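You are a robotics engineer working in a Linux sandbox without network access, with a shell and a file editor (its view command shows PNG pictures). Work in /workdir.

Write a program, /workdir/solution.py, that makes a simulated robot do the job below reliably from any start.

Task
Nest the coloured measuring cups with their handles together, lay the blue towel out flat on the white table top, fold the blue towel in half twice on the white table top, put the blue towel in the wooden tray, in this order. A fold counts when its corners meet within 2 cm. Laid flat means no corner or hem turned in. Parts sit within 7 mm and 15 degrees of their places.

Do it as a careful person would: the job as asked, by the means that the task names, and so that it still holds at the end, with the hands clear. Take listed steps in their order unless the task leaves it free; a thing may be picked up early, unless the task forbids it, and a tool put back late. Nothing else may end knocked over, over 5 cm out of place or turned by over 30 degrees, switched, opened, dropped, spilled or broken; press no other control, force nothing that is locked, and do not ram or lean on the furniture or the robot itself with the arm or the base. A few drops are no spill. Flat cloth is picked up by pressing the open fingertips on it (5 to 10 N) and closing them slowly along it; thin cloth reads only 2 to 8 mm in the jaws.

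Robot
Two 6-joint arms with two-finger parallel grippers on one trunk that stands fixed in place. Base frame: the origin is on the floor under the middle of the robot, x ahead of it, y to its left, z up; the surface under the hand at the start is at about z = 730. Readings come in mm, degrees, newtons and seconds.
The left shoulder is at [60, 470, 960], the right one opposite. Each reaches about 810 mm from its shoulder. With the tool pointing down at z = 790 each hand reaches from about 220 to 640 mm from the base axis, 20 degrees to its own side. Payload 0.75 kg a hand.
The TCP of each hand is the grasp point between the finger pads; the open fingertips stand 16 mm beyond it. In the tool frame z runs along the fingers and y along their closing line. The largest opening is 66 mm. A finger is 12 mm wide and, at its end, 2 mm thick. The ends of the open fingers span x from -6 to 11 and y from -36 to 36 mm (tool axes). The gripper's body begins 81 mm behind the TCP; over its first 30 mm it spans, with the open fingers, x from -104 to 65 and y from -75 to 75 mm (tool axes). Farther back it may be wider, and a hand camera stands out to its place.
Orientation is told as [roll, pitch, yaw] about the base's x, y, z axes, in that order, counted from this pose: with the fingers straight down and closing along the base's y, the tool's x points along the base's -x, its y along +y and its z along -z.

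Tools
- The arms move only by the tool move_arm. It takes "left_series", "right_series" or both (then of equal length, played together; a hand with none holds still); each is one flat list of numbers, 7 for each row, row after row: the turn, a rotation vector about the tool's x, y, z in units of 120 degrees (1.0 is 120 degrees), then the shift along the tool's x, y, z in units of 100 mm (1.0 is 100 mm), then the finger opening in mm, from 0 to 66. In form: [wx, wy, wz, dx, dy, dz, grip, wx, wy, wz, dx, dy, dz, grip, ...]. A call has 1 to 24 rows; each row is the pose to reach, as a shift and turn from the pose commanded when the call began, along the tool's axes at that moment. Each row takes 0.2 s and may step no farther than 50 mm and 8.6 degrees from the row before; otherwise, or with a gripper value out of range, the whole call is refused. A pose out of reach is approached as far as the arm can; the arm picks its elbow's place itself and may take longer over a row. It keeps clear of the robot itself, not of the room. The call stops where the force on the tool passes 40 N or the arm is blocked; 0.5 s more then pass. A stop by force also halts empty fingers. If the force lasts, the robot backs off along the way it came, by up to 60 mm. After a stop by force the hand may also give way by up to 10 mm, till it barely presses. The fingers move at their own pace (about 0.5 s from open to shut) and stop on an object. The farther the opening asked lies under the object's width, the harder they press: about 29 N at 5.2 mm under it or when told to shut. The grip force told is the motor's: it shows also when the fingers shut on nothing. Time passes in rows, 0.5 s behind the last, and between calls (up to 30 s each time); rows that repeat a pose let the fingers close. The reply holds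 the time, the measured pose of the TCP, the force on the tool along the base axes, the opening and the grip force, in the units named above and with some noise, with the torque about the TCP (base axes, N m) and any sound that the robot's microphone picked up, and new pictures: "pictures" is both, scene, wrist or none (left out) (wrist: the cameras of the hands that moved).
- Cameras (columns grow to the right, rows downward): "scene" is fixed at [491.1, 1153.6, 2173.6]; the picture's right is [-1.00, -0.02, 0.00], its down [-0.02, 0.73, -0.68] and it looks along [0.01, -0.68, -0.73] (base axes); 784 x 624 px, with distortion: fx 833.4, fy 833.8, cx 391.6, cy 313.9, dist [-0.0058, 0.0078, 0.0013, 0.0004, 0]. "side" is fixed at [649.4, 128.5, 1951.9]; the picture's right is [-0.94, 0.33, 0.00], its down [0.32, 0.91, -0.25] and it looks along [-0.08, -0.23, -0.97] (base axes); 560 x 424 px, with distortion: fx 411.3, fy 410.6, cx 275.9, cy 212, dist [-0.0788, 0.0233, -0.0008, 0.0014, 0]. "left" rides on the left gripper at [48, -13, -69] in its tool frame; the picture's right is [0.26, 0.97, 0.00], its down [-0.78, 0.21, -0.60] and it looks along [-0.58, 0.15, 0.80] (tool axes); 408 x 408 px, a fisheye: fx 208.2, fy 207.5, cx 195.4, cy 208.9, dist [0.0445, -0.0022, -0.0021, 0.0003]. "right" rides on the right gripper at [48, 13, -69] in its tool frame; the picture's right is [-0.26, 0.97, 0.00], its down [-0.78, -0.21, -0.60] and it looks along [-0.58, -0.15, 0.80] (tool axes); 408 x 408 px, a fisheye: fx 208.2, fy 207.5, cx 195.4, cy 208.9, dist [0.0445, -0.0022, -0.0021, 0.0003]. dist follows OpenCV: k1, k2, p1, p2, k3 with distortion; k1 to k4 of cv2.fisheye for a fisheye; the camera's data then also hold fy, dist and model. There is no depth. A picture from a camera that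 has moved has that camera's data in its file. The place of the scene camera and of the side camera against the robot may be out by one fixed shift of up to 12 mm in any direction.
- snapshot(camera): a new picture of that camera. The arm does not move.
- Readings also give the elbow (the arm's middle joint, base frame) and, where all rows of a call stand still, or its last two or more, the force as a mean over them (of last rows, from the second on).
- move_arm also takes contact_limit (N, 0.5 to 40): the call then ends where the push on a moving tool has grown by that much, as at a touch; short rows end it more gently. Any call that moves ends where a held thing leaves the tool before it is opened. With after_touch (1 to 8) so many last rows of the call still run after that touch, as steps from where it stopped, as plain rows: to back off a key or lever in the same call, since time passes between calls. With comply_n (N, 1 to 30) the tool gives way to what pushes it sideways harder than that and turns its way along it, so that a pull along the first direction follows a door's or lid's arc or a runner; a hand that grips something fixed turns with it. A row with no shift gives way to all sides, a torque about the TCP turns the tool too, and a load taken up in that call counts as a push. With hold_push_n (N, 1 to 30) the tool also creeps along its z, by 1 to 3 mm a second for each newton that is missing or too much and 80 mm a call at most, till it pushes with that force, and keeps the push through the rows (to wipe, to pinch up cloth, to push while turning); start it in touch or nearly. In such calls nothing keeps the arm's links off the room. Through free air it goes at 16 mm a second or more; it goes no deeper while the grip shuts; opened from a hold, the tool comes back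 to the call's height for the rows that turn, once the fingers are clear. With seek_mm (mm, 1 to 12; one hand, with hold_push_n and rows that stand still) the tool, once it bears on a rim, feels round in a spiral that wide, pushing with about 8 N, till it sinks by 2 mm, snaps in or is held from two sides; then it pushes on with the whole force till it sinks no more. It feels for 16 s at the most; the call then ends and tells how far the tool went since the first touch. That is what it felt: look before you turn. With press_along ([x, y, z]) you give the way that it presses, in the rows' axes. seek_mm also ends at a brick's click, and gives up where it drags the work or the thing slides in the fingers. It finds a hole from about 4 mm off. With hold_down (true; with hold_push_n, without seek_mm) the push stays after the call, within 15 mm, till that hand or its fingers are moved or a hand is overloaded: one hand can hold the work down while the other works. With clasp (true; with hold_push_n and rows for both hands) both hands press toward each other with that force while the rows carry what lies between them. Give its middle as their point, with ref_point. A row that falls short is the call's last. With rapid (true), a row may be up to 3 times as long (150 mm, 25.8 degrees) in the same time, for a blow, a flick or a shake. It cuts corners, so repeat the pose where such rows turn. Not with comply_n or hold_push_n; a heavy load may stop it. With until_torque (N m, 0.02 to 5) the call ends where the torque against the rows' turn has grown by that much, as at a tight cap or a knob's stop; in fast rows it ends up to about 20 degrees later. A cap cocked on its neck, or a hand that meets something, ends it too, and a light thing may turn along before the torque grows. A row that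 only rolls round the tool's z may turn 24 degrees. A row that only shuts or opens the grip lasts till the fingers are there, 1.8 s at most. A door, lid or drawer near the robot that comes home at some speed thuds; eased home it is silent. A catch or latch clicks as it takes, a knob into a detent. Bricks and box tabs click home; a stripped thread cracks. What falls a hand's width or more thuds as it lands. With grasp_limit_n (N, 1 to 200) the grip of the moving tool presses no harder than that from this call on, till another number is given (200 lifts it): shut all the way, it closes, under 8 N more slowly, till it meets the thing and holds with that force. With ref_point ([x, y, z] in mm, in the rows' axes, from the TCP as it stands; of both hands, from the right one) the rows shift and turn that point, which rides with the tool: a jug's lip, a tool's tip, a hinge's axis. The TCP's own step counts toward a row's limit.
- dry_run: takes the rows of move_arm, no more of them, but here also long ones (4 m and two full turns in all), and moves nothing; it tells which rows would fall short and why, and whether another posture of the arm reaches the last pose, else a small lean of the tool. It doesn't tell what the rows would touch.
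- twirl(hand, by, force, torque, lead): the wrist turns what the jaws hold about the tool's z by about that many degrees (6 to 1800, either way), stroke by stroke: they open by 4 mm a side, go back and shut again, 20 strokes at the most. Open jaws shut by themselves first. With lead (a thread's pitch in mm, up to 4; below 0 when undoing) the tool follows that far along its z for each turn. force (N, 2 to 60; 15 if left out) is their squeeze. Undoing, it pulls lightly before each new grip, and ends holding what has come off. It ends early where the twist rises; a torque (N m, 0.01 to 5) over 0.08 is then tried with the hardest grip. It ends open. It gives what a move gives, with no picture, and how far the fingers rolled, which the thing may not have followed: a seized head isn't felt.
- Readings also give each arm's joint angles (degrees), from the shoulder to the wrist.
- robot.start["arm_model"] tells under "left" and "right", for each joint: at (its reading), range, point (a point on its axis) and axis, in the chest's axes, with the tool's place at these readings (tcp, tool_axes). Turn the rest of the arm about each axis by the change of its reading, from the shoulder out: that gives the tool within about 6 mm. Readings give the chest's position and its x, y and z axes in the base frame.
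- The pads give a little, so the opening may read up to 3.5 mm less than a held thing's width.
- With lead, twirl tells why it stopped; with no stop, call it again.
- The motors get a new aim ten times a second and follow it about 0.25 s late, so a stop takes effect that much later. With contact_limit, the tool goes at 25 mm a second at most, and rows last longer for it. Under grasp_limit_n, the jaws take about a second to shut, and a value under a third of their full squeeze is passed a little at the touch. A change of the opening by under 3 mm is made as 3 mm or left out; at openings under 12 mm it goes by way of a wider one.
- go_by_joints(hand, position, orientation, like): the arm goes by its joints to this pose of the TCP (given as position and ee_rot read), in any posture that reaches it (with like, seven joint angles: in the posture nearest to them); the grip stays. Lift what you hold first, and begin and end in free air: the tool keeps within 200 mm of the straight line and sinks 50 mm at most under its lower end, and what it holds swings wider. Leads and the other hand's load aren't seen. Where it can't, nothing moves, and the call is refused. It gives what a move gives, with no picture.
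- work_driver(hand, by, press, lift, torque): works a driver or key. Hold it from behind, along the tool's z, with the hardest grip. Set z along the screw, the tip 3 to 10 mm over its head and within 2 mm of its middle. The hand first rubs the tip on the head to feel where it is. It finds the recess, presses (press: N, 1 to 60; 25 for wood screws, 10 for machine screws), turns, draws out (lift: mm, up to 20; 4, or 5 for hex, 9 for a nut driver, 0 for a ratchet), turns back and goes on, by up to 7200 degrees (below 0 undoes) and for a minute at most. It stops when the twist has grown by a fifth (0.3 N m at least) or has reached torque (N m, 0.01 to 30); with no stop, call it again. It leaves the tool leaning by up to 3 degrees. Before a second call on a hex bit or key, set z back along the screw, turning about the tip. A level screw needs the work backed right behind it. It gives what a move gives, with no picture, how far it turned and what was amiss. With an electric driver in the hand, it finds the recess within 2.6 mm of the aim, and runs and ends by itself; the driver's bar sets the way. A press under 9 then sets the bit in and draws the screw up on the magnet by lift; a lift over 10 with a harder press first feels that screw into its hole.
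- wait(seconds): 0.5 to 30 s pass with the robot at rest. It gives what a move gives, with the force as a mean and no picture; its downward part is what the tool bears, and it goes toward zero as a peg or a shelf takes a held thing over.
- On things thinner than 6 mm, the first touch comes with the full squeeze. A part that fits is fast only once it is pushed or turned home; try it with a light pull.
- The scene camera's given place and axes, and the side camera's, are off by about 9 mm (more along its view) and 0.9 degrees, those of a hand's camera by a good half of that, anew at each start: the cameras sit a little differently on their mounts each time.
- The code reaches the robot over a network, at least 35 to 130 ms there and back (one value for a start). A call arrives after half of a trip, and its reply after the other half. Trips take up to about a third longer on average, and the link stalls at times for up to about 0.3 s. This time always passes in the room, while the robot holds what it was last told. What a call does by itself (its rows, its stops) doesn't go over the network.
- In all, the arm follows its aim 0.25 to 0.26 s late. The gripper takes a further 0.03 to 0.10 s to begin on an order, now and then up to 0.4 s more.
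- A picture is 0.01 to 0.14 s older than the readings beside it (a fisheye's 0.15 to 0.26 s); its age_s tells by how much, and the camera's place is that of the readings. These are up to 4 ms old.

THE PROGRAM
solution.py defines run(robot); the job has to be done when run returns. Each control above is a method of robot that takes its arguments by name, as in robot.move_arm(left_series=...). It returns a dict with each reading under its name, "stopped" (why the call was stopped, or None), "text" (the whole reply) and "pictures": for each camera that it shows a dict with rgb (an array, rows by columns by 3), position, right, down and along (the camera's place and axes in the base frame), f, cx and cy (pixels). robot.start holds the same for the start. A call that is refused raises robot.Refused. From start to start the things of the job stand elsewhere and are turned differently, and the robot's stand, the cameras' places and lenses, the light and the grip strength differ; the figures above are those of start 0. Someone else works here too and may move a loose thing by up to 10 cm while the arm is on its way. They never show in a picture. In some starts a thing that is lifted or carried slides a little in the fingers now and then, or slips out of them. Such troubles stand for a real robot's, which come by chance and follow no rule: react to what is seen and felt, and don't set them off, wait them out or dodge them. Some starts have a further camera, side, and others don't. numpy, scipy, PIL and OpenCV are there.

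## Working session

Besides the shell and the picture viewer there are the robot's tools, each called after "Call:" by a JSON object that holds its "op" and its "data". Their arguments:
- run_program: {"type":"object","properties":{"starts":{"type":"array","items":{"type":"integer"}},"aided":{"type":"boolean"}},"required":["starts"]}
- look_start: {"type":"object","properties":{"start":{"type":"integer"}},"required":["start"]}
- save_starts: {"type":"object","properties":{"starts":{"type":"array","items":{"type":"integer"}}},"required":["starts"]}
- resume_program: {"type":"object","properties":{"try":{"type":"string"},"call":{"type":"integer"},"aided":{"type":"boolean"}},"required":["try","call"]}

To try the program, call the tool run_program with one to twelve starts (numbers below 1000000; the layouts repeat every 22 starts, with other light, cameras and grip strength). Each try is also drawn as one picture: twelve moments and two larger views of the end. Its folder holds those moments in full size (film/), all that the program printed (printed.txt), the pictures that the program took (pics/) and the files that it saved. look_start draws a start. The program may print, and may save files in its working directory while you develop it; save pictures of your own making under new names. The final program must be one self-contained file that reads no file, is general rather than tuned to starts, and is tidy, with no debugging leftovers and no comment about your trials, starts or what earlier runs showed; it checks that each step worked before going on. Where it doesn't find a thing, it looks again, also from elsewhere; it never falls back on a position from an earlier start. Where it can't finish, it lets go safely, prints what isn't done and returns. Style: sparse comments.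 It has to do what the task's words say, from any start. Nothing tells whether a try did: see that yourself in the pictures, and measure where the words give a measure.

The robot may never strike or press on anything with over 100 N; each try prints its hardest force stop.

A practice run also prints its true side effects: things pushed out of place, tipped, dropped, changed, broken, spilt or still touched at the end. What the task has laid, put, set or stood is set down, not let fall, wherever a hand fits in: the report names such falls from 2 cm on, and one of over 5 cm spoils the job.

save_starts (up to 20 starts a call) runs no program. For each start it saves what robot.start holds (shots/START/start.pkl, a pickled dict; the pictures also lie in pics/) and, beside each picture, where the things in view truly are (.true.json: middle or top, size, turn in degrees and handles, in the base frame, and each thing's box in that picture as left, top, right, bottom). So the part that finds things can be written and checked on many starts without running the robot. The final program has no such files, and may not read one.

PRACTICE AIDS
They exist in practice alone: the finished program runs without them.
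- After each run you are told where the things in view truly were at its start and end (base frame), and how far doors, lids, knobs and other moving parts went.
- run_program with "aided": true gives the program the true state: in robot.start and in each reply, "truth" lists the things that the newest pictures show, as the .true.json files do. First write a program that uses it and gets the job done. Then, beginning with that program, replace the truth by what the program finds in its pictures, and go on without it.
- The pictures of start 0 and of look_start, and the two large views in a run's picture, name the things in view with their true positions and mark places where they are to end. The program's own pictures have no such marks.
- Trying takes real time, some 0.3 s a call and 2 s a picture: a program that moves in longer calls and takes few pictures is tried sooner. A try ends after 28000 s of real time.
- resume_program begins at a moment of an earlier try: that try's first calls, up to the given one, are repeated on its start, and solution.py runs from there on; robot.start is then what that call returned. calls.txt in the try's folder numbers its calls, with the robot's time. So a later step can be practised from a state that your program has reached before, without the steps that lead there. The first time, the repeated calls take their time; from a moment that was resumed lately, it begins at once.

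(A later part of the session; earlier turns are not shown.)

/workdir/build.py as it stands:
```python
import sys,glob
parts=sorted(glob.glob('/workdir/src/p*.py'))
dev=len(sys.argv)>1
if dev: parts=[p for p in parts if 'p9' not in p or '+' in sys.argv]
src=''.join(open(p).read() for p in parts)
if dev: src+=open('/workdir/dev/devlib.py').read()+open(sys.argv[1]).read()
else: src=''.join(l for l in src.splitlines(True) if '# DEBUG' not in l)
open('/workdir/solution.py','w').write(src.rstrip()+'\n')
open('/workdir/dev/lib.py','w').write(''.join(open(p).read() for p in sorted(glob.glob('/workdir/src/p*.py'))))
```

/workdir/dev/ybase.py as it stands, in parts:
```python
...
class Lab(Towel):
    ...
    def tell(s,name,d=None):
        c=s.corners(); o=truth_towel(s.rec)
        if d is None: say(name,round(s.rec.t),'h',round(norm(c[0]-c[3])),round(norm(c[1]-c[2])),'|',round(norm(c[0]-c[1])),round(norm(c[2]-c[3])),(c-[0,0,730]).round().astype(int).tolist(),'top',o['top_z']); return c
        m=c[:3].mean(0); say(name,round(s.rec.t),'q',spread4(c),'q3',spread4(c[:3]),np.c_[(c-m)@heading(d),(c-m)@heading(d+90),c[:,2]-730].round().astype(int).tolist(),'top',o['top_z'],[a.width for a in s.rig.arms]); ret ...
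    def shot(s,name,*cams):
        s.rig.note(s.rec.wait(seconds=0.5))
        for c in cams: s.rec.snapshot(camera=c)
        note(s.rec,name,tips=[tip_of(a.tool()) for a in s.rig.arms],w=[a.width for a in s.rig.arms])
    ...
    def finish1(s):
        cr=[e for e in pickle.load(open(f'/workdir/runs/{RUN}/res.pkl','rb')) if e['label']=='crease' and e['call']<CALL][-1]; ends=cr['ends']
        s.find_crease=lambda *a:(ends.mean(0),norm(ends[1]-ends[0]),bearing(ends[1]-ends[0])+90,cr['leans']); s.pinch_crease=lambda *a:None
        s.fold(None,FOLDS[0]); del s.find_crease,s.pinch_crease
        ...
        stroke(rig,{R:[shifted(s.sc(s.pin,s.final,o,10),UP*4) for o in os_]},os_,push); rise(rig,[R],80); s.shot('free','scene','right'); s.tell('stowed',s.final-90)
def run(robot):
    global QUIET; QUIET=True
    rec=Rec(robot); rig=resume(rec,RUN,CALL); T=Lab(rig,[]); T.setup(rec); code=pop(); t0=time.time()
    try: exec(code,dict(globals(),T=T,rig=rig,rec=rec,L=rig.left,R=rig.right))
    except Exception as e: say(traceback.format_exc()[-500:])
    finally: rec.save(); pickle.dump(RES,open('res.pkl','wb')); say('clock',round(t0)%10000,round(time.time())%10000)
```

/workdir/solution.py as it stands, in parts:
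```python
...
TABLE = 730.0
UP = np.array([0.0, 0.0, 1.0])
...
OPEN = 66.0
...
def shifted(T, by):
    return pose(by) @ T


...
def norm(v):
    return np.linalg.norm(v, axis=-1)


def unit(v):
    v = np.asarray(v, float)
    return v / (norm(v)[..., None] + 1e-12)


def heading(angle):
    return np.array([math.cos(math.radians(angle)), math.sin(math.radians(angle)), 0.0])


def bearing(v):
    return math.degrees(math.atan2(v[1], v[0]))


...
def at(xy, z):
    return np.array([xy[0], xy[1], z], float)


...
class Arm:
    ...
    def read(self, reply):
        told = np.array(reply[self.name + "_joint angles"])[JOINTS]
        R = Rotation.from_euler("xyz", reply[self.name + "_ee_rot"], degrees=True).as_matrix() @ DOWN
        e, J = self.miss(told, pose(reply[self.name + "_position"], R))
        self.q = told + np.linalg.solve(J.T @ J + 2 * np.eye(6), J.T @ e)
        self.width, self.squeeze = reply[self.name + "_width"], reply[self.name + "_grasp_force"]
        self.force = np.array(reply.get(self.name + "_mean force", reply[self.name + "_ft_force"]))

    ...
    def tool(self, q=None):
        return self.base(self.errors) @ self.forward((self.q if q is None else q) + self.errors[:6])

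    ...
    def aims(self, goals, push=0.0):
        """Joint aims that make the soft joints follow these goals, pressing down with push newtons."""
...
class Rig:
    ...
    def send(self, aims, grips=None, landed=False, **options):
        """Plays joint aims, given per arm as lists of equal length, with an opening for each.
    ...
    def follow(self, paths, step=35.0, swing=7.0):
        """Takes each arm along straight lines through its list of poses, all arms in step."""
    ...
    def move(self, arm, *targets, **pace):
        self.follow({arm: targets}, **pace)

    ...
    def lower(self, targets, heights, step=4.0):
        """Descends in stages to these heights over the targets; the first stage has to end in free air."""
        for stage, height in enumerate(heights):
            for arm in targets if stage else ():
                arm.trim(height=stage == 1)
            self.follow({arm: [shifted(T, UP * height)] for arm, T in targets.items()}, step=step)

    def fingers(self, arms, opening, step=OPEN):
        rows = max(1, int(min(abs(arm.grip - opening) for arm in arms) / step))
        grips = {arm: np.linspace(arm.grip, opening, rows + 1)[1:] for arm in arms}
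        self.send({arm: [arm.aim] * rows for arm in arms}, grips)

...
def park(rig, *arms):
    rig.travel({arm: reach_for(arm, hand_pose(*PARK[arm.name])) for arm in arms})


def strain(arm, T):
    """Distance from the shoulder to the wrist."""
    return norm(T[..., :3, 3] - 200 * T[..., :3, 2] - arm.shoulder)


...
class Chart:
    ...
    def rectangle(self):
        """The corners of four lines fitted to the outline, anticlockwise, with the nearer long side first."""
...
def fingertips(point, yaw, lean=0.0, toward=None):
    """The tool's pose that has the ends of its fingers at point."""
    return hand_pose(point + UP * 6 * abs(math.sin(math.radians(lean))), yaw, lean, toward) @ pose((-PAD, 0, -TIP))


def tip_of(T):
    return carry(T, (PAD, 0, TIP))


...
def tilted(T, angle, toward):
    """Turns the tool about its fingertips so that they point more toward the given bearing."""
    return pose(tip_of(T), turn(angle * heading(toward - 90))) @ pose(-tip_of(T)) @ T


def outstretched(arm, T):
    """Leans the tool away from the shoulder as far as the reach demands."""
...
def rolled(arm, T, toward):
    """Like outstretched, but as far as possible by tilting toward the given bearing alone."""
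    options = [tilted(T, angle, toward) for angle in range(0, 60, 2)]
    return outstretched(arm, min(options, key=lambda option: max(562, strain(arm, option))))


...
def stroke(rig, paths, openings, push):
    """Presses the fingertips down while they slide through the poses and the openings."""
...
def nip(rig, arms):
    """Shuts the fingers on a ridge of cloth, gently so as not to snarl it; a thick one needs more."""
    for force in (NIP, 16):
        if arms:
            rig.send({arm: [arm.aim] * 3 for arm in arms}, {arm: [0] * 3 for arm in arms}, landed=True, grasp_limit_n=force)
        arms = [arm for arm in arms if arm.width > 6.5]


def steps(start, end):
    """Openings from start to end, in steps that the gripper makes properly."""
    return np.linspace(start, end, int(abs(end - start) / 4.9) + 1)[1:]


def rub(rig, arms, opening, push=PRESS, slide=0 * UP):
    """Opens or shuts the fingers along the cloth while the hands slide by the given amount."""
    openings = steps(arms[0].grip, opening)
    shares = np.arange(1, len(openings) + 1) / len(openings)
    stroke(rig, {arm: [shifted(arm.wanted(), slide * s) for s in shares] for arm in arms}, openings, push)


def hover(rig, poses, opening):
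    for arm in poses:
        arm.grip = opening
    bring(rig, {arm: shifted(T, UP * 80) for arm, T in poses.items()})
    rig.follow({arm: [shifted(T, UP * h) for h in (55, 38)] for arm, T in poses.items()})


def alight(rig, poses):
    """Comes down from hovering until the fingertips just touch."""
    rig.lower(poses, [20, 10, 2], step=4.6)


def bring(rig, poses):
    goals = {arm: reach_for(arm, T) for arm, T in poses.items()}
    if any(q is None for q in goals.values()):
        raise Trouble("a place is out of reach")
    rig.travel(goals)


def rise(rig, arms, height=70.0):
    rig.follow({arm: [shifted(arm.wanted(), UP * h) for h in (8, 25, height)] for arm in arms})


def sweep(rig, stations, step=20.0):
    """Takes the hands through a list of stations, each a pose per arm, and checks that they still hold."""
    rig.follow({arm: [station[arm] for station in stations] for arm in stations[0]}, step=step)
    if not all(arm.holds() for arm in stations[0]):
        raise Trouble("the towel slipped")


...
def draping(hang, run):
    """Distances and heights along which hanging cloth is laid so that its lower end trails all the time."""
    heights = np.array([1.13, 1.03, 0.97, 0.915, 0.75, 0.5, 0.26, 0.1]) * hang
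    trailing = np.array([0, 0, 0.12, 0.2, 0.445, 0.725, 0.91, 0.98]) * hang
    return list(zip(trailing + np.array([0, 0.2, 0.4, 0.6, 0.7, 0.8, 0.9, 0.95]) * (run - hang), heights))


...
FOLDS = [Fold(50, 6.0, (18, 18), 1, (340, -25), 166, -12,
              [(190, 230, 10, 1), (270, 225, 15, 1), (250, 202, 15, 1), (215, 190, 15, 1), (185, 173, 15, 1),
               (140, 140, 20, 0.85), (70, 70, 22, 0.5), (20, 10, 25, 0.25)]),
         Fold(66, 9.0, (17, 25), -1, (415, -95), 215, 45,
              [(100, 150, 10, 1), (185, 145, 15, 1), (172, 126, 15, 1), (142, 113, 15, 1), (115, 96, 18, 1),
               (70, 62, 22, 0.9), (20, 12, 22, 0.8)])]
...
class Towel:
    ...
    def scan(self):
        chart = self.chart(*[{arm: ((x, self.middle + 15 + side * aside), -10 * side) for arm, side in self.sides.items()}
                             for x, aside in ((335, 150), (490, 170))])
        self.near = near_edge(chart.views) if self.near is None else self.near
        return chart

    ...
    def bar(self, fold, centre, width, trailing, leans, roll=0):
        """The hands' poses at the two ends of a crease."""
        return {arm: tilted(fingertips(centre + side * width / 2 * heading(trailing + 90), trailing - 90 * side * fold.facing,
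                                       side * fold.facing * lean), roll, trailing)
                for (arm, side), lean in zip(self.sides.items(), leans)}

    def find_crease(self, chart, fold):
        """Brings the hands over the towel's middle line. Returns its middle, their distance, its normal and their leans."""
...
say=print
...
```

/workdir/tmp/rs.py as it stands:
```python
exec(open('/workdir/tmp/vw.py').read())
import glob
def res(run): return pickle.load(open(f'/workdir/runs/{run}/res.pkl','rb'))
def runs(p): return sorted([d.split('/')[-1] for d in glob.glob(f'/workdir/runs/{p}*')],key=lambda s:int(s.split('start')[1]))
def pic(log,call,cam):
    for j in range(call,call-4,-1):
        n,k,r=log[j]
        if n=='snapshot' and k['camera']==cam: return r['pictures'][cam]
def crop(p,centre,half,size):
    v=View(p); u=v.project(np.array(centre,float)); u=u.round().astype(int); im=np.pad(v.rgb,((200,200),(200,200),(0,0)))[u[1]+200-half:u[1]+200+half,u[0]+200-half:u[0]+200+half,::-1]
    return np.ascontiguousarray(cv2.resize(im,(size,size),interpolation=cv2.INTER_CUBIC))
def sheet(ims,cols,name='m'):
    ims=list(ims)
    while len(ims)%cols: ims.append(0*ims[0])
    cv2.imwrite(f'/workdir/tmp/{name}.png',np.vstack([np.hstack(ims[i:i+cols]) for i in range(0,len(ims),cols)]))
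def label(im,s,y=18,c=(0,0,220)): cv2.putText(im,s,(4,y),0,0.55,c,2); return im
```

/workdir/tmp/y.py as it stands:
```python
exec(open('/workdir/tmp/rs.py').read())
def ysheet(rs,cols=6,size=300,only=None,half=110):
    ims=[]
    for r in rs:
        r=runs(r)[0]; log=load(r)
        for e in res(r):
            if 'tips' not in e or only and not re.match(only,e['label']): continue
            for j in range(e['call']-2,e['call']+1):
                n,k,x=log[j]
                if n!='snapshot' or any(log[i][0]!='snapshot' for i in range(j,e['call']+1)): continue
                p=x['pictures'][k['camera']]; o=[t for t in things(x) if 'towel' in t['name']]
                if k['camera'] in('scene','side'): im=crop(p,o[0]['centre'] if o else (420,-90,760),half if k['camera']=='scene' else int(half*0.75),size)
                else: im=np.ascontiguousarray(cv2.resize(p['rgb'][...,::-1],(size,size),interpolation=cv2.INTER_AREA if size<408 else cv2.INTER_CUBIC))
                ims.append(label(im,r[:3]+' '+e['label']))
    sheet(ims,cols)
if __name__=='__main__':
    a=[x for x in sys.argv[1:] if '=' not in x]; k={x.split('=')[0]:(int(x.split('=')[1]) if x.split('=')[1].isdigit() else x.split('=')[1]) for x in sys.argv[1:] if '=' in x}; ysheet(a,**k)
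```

View /workdir/tmp/m.png

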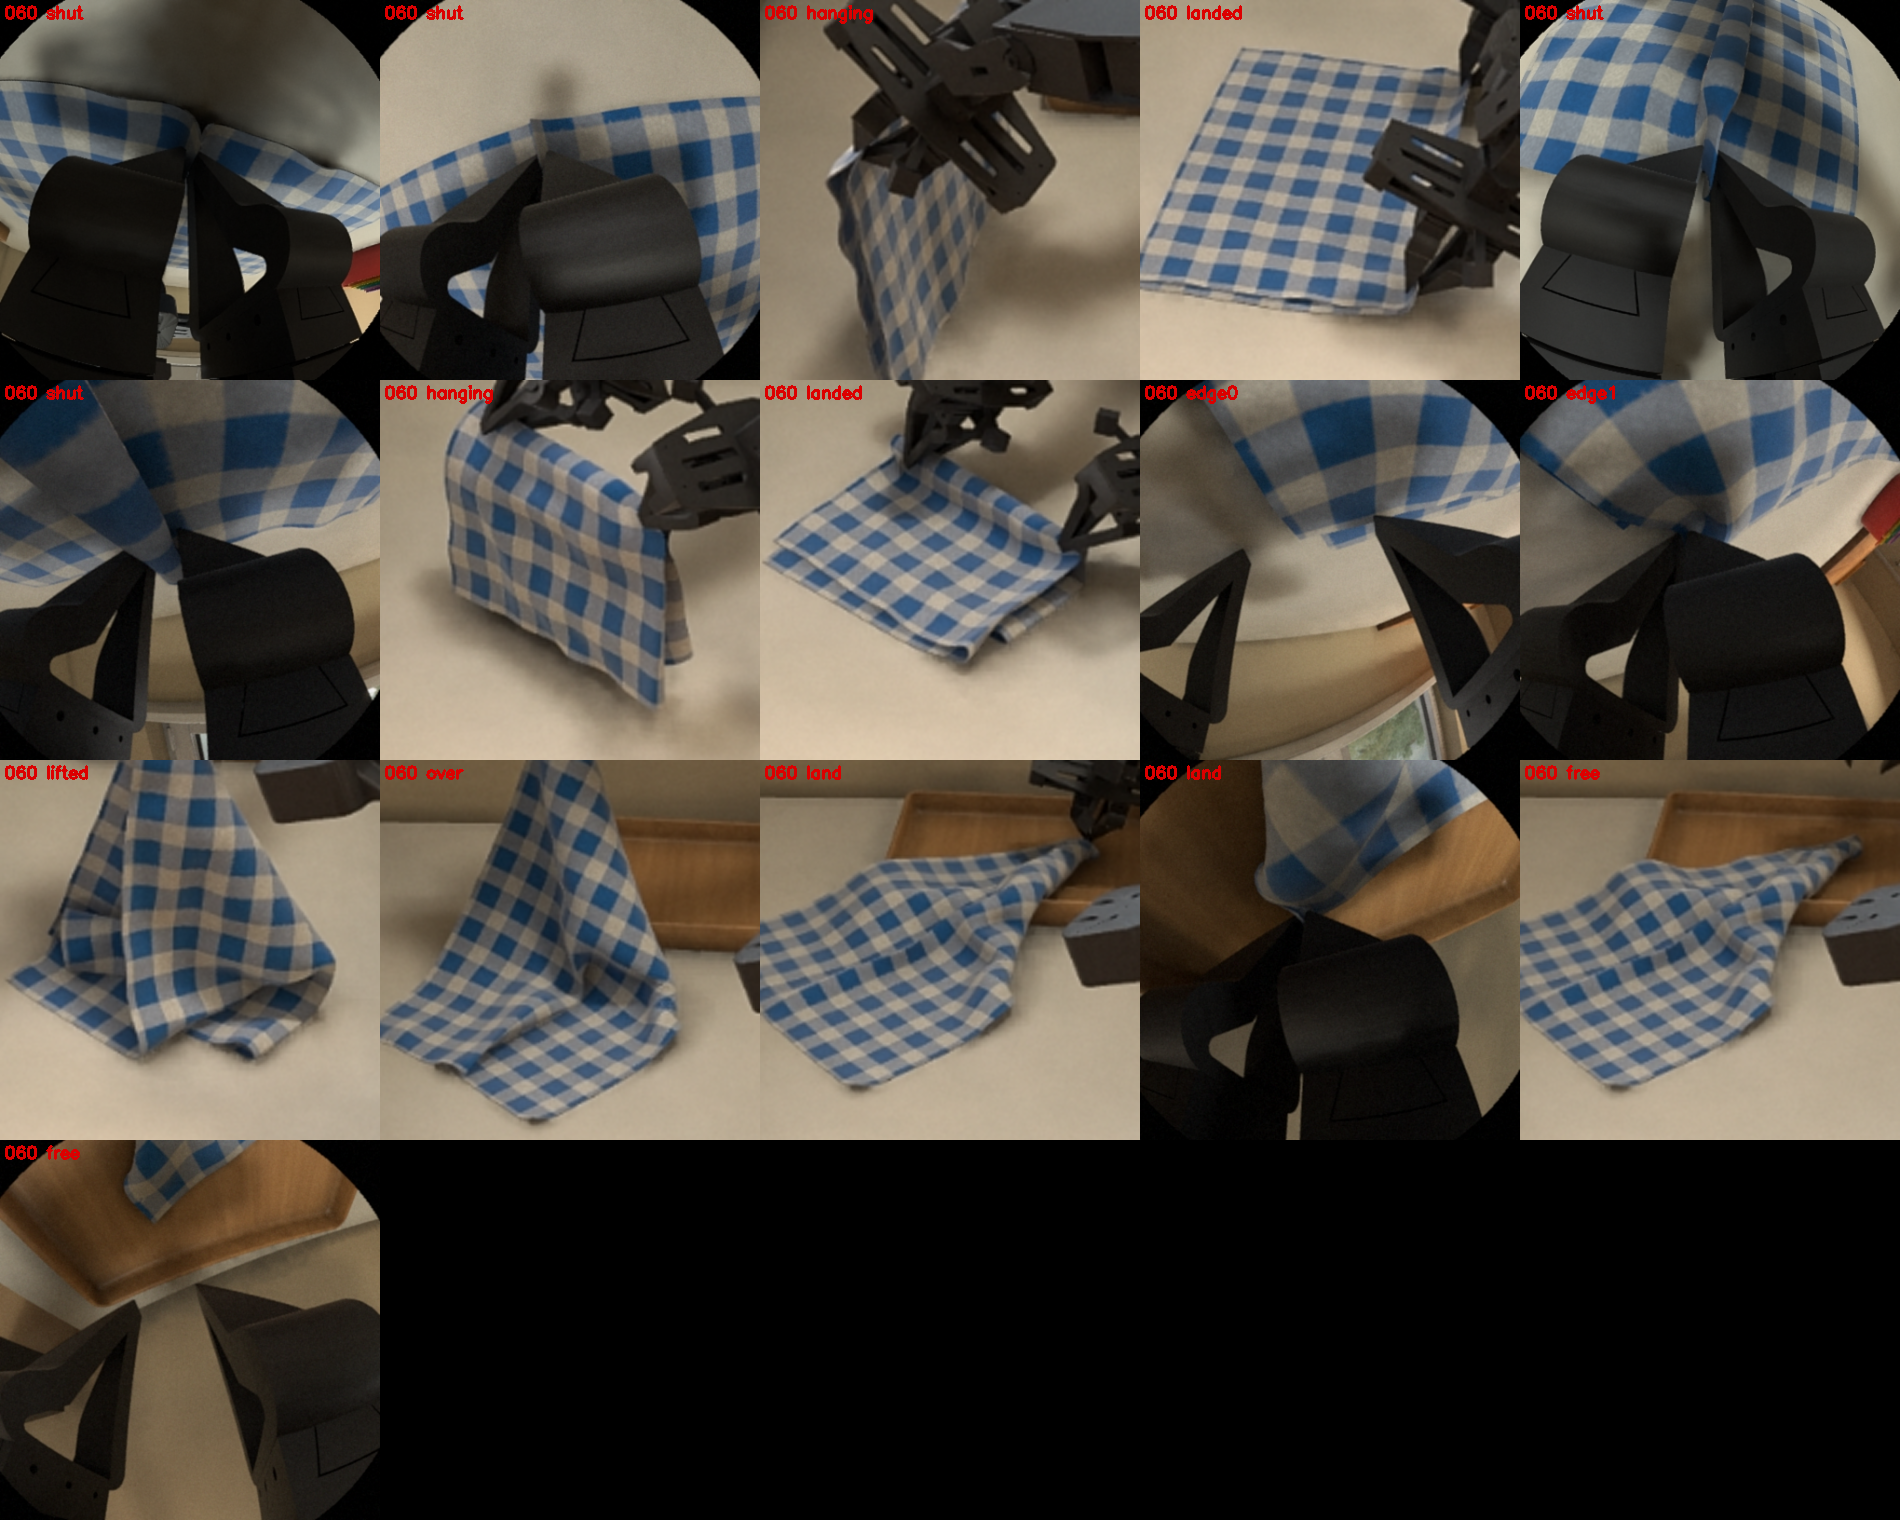

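```bash
cd /workdir && rm -f tmp/q/*.todo && python3 - <<'E'
s=open('dev/ybase.py').read()
s=s.replace("def run(robot):","""    def two(s,pins,inward,opening,lift=0,roll=None,high=4,most=20):
        out={}
        for arm,pin,lean in zip(s.rig.arms,pins,s.leans):
            o=max(opening,6); r=min(most,math.degrees(math.asin(min(1,high/o)))) if roll is None else roll
            between=-math.cos(math.radians(r))*heading(inward)+math.sin(math.radians(r))*UP
            out[arm]=tilted(fingertips(pin+between*o/2+UP*lift,inward+90,lean),r,inward)
        return out
    def side_scoop(s,depth=40,inset=(25,25),push=6,leans=(-8,15),opening=OPEN):
        rig=s.rig; box=s.scan().rectangle(); s.tell('half',125); s.leans=leans; s.depth=depth; s.inset=inset
        e=unit(box[3]-box[0]); inward=bearing(e)-90; pins=[box[3]-inset[0]*e+depth*heading(inward),box[0]+inset[1]*e+depth*heading(inward)]
        say('pins',*pins,'strain',[round(strain(a,T)) for a,T in s.two(pins,inward,14).items()])
        hover(rig,s.two(pins,inward,opening),opening); alight(rig,s.two(pins,inward,opening)); s.shot('side0','left','right')
        os_=steps(opening,11); P=[s.two(pins,inward,o,2) for o in os_]; stroke(rig,{a:[p[a] for p in P] for a in rig.arms},os_,push); nip(rig,rig.arms); s.shot('side1','left','right'); s.tell('scooped',125)
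        s.pins,s.inward=pins,inward; s.width=norm(pins[0]-pins[1])
    def st(s,c,h,b,roll=0,dw=3):
        n=heading(b+90); P=s.two([at(c,TABLE+h)+k*(s.width+dw)/2*n for k in(1,-1)],b,0,roll=roll)
        return {a:rolled(a,T,b) for a,T in P.items()}
    def udrape(s,x0=300,y=-60,back=40,endroll=0):
        rig=s.rig; m=(s.pins[0]+s.pins[1])/2; d=heading(s.inward); hang=292-s.depth+4
        sweep(rig,[s.st(m+x*d,h,s.inward,8) for x,h in((0,12),(10,70),(50,170),(70,hang+30))])
        sweep(rig,[s.st((x0+60,y),hang+45,s.inward/2),s.st((x0,y),hang+40,0)]); s.shot('uhang','scene'); s.tell('uhang',0)
        path=draping(hang,hang+35)[:6]
        sweep(rig,[s.st((x0+x,y),h,0) for x,h in path],15); s.shot('ulaid','scene','left','right'); c=s.tell('ulaid',0)
        low=c[c[:,2]<760]; say('low',low.round(),'hands',[tip_of(a.tool()).round() for a in rig.arms]); s.low=low; s.y=y; s.turn=(x0+path[-1][0],path[-1][1])
    def uclose(s,back=40,endroll=0,dy=0):
        rig=s.rig; xe=s.low[:,0].min(); x1,h1=s.turn; xp=xe+back; y=s.y+dy
        sweep(rig,[s.st((x,y),h,0,r) for x,h,r in((xe+146,105,0),(xp+50,58,endroll/2),(xp+12,22,endroll),(xp,12,endroll))],12)
        s.end=[at((xp,y+k*(s.width+3)/2),TABLE+5) for k in(1,-1)]; rig.lower(s.two(s.end,0,0,roll=endroll),[7,2]); s.shot('uclosed','scene','left','right'); s.tell('closed',0)
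    def uopen(s,to=46,push=0.5):
        rig=s.rig; os_=steps(6,to); P=[s.two(s.end,0,o,2,roll=0) for o in os_]; stroke(rig,{a:[p[a] for p in P] for a in rig.arms},os_,push); s.shot('uopen','left','right'); s.tell('opened',0)
        rise(rig,rig.arms); s.shot('ufree','scene','left','right'); s.tell('quarter',0)
def run(robot):""")
open('dev/ybase.py','w').write(s)
E
cat > tmp/q/06.todo <<'E'
FOLDS[0].trailing=35; FOLDS[0].place=(375,-105)
T.finish1(); T.side_scoop(); T.udrape(); T.uclose(); T.uopen(); T.scan()
E
python3 build.py dev/ybase.py && python3 -c "import ast;ast.parse(open('solution.py').read())"
```

```text
(no output)
```

Call:
{"op": "resume_program", "data": {"try": "055_start72", "call": 427, "aided": true}}

```text
start 72: the program ran to its end; ended at 675 s after 73 calls; force stops 0; side effects: none; picture: runs/061_start72/film.png
truly, at the start (base frame, mm): plastic measure middle [520.0, 187.0, 753.0], turned 2.0 degrees; plastic measure middle [644.0, -54.0, 753.0], turned -12.0 degrees; plastic measure middle [290.0, 296.0, 753.0], turned 106.0 degrees; plastic measure middle [330.0, 135.0, 752.0], turned -177.0 degrees; plastic measure middle [539.0, 321.0, 752.0], turned -12.0 degrees; plastic measure middle [375.0, 22.0, 752.0], turned -179.0 degrees; plastic measure middle [256.0, -59.0, 751.0], turned -8.0 degrees; blue towel middle [467.0, -225.0, 763.0], its own corners [[522.0, -235.0, 731.0], [405.0, -333.0, 731.0], [485.0, -299.0, 757.0], [450.0, -86.0, 731.0]], 19% lying open; white table top top [545.0, -140.0, 730.0], turned 90.0 degrees; wooden tray top [414.0, -475.0, 736.0], turned -94.0 degrees
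truly, at the end (base frame, mm): plastic measure middle [432.0, 303.0, 753.0], turned 58.0 degrees; plastic measure middle [434.0, 304.0, 757.0], turned 58.0 degrees; plastic measure middle [433.0, 304.0, 761.0], turned 58.0 degrees; plastic measure middle [429.0, 303.0, 764.0], turned 60.0 degrees; plastic measure middle [428.0, 304.0, 768.0], turned 57.0 degrees; plastic measure middle [427.0, 305.0, 771.0], turned 55.0 degrees; plastic measure middle [429.0, 304.0, 775.0], turned 58.0 degrees; blue towel middle [398.0, -44.0, 737.0], its own corners [[361.0, 42.0, 734.0], [336.0, 44.0, 736.0], [333.0, 78.0, 731.0], [325.0, 49.0, 745.0]], 29% lying open; white table top top [545.0, -140.0, 730.0], turned 90.0 degrees; wooden tray top [414.0, -475.0, 736.0], turned -94.0 degrees; wooden tray middle [414.0, -475.0, 745.0], turned -94.0 degrees
half 623 q 305 q3 305 [[105, 2, 1], [96, -2, 2], [-201, 0, 1], [-171, 15, 1]] top 743.0 [65.8, 66.0]
pins [472.6  98.2 730. ] [342.4  -0.6 730. ] strain [498, 530]
scooped 639 q 262 q3 262 [[85, 7, 6], [88, 6, 13], [-173, -13, 1], [-148, 7, 1]] top 757.0 [4.6, 5.8]
uhang 647 q 261 q3 259 [[-2, -14, 293], [-2, -14, 299], [4, 28, 43], [-16, 4, 39]] top 1045.0 [4.2, 2.3]
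ulaid 654 q 220 q3 220 [[58, -13, 129], [56, -14, 134], [-115, 26, 1], [-122, -3, 15]] top 877.0 [4.1, 2.3]
low [[337.  75. 731.]
 [330.  46. 745.]] hands [array([511.,  21., 858.]), array([ 509., -143.,  862.])]
closed 661 q 53 q3 53 [[11, -13, 11], [11, -12, 19], [-21, 26, 1], [-29, -3, 15]] top 762.0 [4.1, 2.3]
opened 665 q 46 q3 46 [[17, -13, 4], [-5, -11, 9], [-11, 23, 1], [-19, -6, 15]] top 756.0 [45.6, 45.6]
quarter 668 q 46 q3 46 [[18, -13, 4], [-7, -11, 6], [-10, 23, 1], [-18, -6, 15]] top 756.0 [45.6, 45.6]
clock 6676 6855
```

```bash
cd /workdir && python3 tmp/y.py 061 cols=6 size=320 half=90
```

```text
(no output)
```

View /workdir/tmp/m.png

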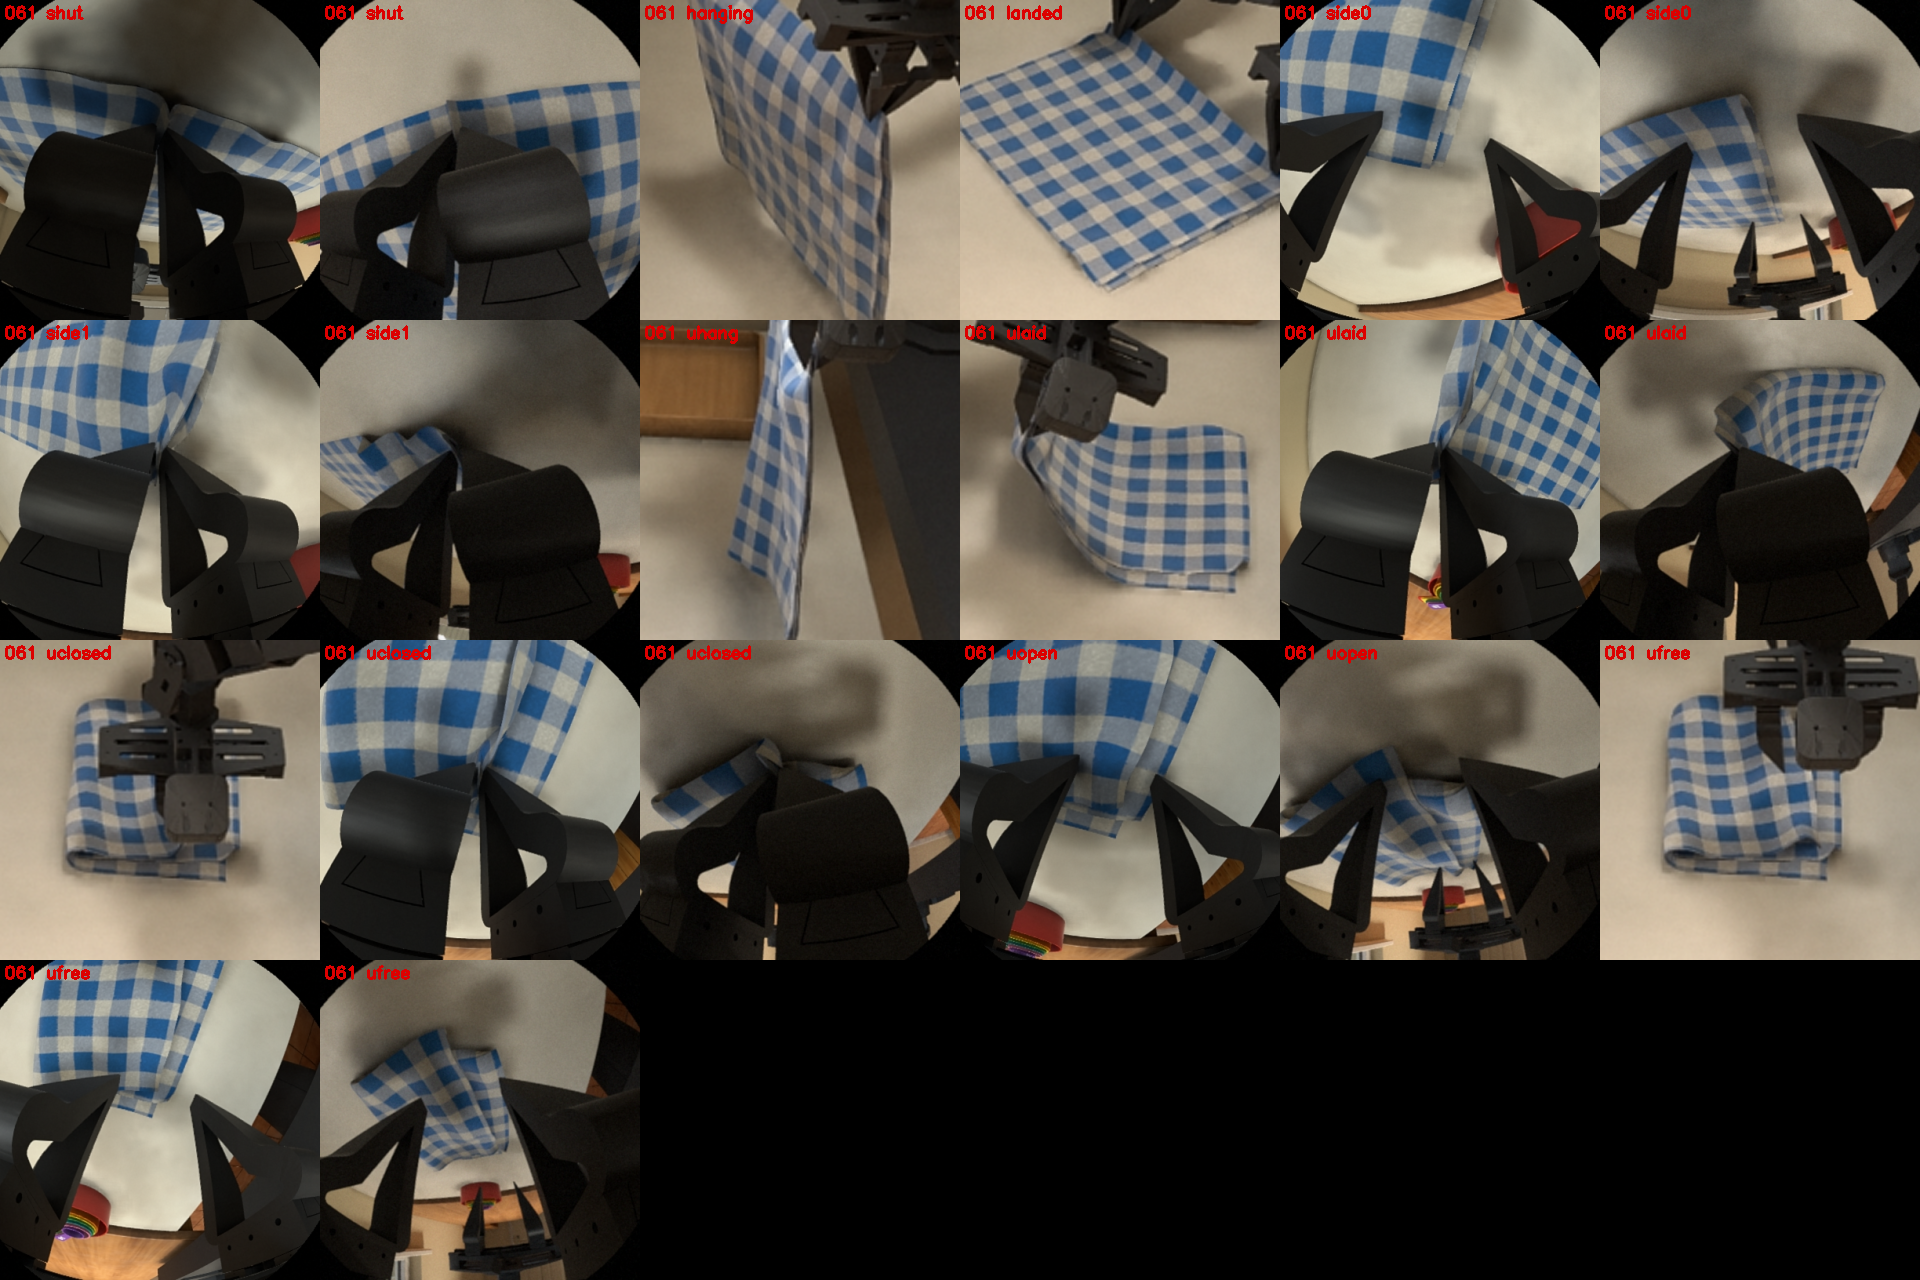

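```bash
cd /workdir && python3 - <<'E'
s=open('dev/ybase.py').read()
s=s.replace("def run(robot):","""    def cfold(s,g=13,depth=40,push=6,lopen=66,lpush=9,place=(395,-110),trailing=45,airroll=0):
        rig=s.rig; L,R=rig.arms; f=FOLDS[1]; f.opening=66; f.insets=(17,depth); ch=s.scan(); s.tell('half',78)
        middle,width,lying,leans=s.find_crease(ch,f); rise(rig,[R],70)
        def P(c,w,b,roll=0,o=0,share=1,out=0):
            n=heading(b+90); l=s.bar(f,c,w,b,leans,roll)[L]; pin=c-w/2*n+g*heading(b); o=max(o,6); r=min(15,math.degrees(math.asin(min(1,4/o))))+out
            between=-math.cos(math.radians(r))*n+math.sin(math.radians(r))*UP
            return {L:l,R:tilted(tilted(fingertips(pin+between*o/2,b,s.lean),r,b+90),roll*0,b)}
        for s.lean in range(0,45,3):
            if max(strain(R,P(middle,width,lying,0,o)[R]) for o in (66,14))<565: break
        say('lean',s.lean,leans)
        A=P(middle,width,lying,0,66); hover(rig,{R:A[R]},66); alight(rig,A)
        if lopen<66: rig.fingers([L],lopen)
        rub(rig,[L],11,lpush); s.shot('c0','right')
        os_=steps(66,11); stroke(rig,{R:[shifted(P(middle,width,lying,0,o)[R],UP*2) for o in os_]},os_,push); nip(rig,rig.arms); s.shot('c1','left','right'); s.tell('pinched',78)
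        d=heading(trailing); pl=at(place,TABLE)
        st=[(middle+UP*h,width+w,lying,0) for h,w in((10,0),(40,2),(138,4))]+[(pl+x*d+UP*h,width+4,trailing if k else (lying+trailing)/2,roll) for k,(x,h,roll,_) in enumerate(f.stations)]
        st=[{a:rolled(a,T,x[2]) for a,T in P(*x).items()} for x in st]
        sweep(rig,st[:5]); s.shot('chang','scene','right'); s.tell('hang',trailing); sweep(rig,st[5:],15); s.shot('cland','scene','right'); s.tell('landed',trailing)
        rig.fingers(rig.arms,24); rig.follow({a:[outstretched(a,shifted(T,UP*h-x*d)) for x,h in((22,14),(34,70))] for a,T in st[-1].items()},step=15)
        s.shot('cfree','scene','right'); s.tell('quarter',trailing)
    def uopen2(s,to=30,push=3,shift=0):
        rig=s.rig; rub(rig,rig.arms,to,push,-shift*heading(0)); s.shot('uopen','left','right'); s.tell('opened',0); rise(rig,rig.arms,45); s.shot('ufree','scene','left'); s.tell('free',0)
    def pat(s,out=8,push=5):
        rig=s.rig; L,R=rig.arms; park(rig,R); p=s.end[0]-out*heading(0); T=lambda x,h:outstretched(L,fingertips(p-x*heading(0)+UP*h,0))
        L.grip=20; bring(rig,{L:T(0,60)}); rig.move(L,T(0,40)); rig.lower({L:T(0,0)},[28,20]); rig.move(L,T(3,12),T(8,3),step=3); rig.send({L:L.aims([L.goal]*3,push)},landed=True)
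        s.shot('pat','left'); s.tell('patted',0); rise(rig,[L]); s.shot('patted','scene','left'); s.tell('after',0)
def run(robot):""")
s=s.replace("xp=xe+back; y=s.y+dy","xp=xe+back; y=s.y+dy+s.low[:,1].max()-5-(s.y+(s.width+3)/2+s.inset[0])")
open('dev/ybase.py','w').write(s)
E
cat > tmp/q/07.todo <<'E'
FOLDS[0].place=(330,-50)
T.finish1(); T.cfold(); T.scan()
E
cat > tmp/q/08.todo <<'E'
FOLDS[0].trailing=35; FOLDS[0].place=(375,-105)
T.finish1(); T.side_scoop(inset=(30,38),push=8,leans=(-12,20)); T.udrape(); T.uclose(back=36); T.uopen2(); T.pat(); T.scan()
E
python3 build.py dev/ybase.py && python3 -c "import ast;ast.parse(open('solution.py').read())"
```

```text
(no output)
```

Call:
{"op": "resume_program", "data": {"try": "055_start72", "call": 427, "aided": true}}

```text
start 72: the program ran to its end; ended at 681 s after 68 calls; force stops 0; side effects: none; picture: runs/062_start72/film.png
truly, at the start (base frame, mm): plastic measure middle [520.0, 187.0, 753.0], turned 2.0 degrees; plastic measure middle [644.0, -54.0, 753.0], turned -12.0 degrees; plastic measure middle [290.0, 296.0, 753.0], turned 106.0 degrees; plastic measure middle [330.0, 135.0, 752.0], turned -177.0 degrees; plastic measure middle [539.0, 321.0, 752.0], turned -12.0 degrees; plastic measure middle [375.0, 22.0, 752.0], turned -179.0 degrees; plastic measure middle [256.0, -59.0, 751.0], turned -8.0 degrees; blue towel middle [467.0, -225.0, 763.0], its own corners [[522.0, -235.0, 731.0], [405.0, -333.0, 731.0], [485.0, -299.0, 757.0], [450.0, -86.0, 731.0]], 19% lying open; white table top top [545.0, -140.0, 730.0], turned 90.0 degrees; wooden tray top [414.0, -475.0, 736.0], turned -94.0 degrees
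truly, at the end (base frame, mm): plastic measure middle [432.0, 303.0, 753.0], turned 58.0 degrees; plastic measure middle [434.0, 304.0, 757.0], turned 58.0 degrees; plastic measure middle [433.0, 304.0, 761.0], turned 58.0 degrees; plastic measure middle [429.0, 303.0, 764.0], turned 60.0 degrees; plastic measure middle [428.0, 304.0, 768.0], turned 57.0 degrees; plastic measure middle [427.0, 305.0, 771.0], turned 55.0 degrees; plastic measure middle [429.0, 304.0, 775.0], turned 58.0 degrees; blue towel middle [451.0, -49.0, 737.0], its own corners [[568.0, -70.0, 731.0], [579.0, -55.0, 739.0], [554.0, -96.0, 731.0], [539.0, -84.0, 742.0]], 27% lying open; white table top top [545.0, -140.0, 730.0], turned 90.0 degrees; wooden tray top [414.0, -475.0, 736.0], turned -94.0 degrees; wooden tray middle [414.0, -475.0, 745.0], turned -94.0 degrees
half 622 q 302 q3 302 [[103, 2, 1], [97, 0, 2], [-200, -3, 1], [-175, 19, 1]] top 739.0 [65.7, 65.5]
lean 30 [24 20]
pinched 655 q 291 q3 291 [[99, 1, 1], [92, 0, 3], [-191, -1, 1], [-165, 18, 1]] top 760.0 [4.6, 6.7]
hang 661 q 39 q3 39 [[0, 0, 13], [18, -3, 34], [-18, 3, 21], [3, 23, 29]] top 893.0 [4.3, 2.4]
landed 666 q 51 q3 49 [[7, 2, 1], [19, 4, 17], [-26, -6, 1], [-31, 13, 13]] top 763.0 [4.4, 2.4]
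quarter 670 q 49 q3 49 [[3, 2, 1], [22, 5, 9], [-25, -7, 1], [-27, 13, 12]] top 761.0 [24.4, 24.4]
clock 7311 7492
```

Call:
{"op": "resume_program", "data": {"try": "055_start72", "call": 427, "aided": true}}

```text
start 72: the program ran to its end; ended at 691 s after 88 calls; force stops 0; side effects: none; picture: runs/063_start72/film.png
truly, at the start (base frame, mm): plastic measure middle [520.0, 187.0, 753.0], turned 2.0 degrees; plastic measure middle [644.0, -54.0, 753.0], turned -12.0 degrees; plastic measure middle [290.0, 296.0, 753.0], turned 106.0 degrees; plastic measure middle [330.0, 135.0, 752.0], turned -177.0 degrees; plastic measure middle [539.0, 321.0, 752.0], turned -12.0 degrees; plastic measure middle [375.0, 22.0, 752.0], turned -179.0 degrees; plastic measure middle [256.0, -59.0, 751.0], turned -8.0 degrees; blue towel middle [467.0, -225.0, 763.0], its own corners [[522.0, -235.0, 731.0], [405.0, -333.0, 731.0], [485.0, -299.0, 757.0], [450.0, -86.0, 731.0]], 19% lying open; white table top top [545.0, -140.0, 730.0], turned 90.0 degrees; wooden tray top [414.0, -475.0, 736.0], turned -94.0 degrees
truly, at the end (base frame, mm): plastic measure middle [432.0, 303.0, 753.0], turned 58.0 degrees; plastic measure middle [434.0, 304.0, 757.0], turned 58.0 degrees; plastic measure middle [433.0, 304.0, 761.0], turned 58.0 degrees; plastic measure middle [429.0, 303.0, 764.0], turned 60.0 degrees; plastic measure middle [428.0, 304.0, 768.0], turned 57.0 degrees; plastic measure middle [427.0, 305.0, 771.0], turned 55.0 degrees; plastic measure middle [429.0, 304.0, 775.0], turned 58.0 degrees; blue towel middle [411.0, -18.0, 735.0], its own corners [[348.0, 77.0, 733.0], [347.0, 72.0, 734.0], [328.0, 85.0, 731.0], [316.0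, 53.0, 744.0]], 28% lying open; white table top top [545.0, -140.0, 730.0], turned 90.0 degrees; wooden tray top [414.0, -475.0, 736.0], turned -94.0 degrees; wooden tray middle [414.0, -475.0, 745.0], turned -94.0 degrees
half 623 q 304 q3 304 [[104, 3, 1], [97, -1, 2], [-200, -2, 1], [-172, 16, 1]] top 742.0 [65.8, 66.0]
pins [468.2  95.9 730. ] [352.8   6.4 730. ] strain [500, 523]
scooped 640 q 265 q3 265 [[84, 6, 1], [90, 8, 18], [-174, -14, 1], [-151, 8, 1]] top 762.0 [3.5, 2.9]
uhang 649 q 265 q3 260 [[0, -21, 294], [-2, -17, 311], [1, 38, 57], [-16, 13, 48]] top 1051.0 [3.4, 2.0]
ulaid 655 q 212 q3 212 [[53, -18, 128], [47, -17, 145], [-99, 35, 1], [-116, 7, 14]] top 882.0 [3.4, 2.0]
low [[361.  86. 731.]
 [344.  58. 744.]] hands [array([512.,  15., 863.]), array([ 508., -134.,  862.])]
closed 663 q 67 q3 59 [[17, -5, 7], [17, -4, 25], [-35, 9, 1], [-46, -23, 14]] top 762.0 [3.4, 2.0]
opened 667 q 54 q3 46 [[12, 0, 3], [12, -8, 24], [-24, 9, 1], [-36, -22, 14]] top 758.0 [29.9, 30.2]
free 669 q 54 q3 44 [[13, 0, 3], [10, -8, 26], [-23, 8, 1], [-35, -23, 14]] top 759.0 [30.0, 30.4]
patted 683 q 43 q3 29 [[6, 1, 3], [9, -8, 3], [-15, 8, 1], [-27, -24, 14]] top 752.0 [19.1, 30.4]
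after 685 q 41 q3 23 [[7, -1, 3], [6, -6, 4], [-13, 7, 1], [-25, -25, 14]] top 752.0 [19.0, 30.4]
clock 7542 7742
```

```bash
cd /workdir && python3 tmp/y.py 062 063 cols=6 size=320 half=80 'only=c|u|pat|side1'
```

```text
(no output)
```

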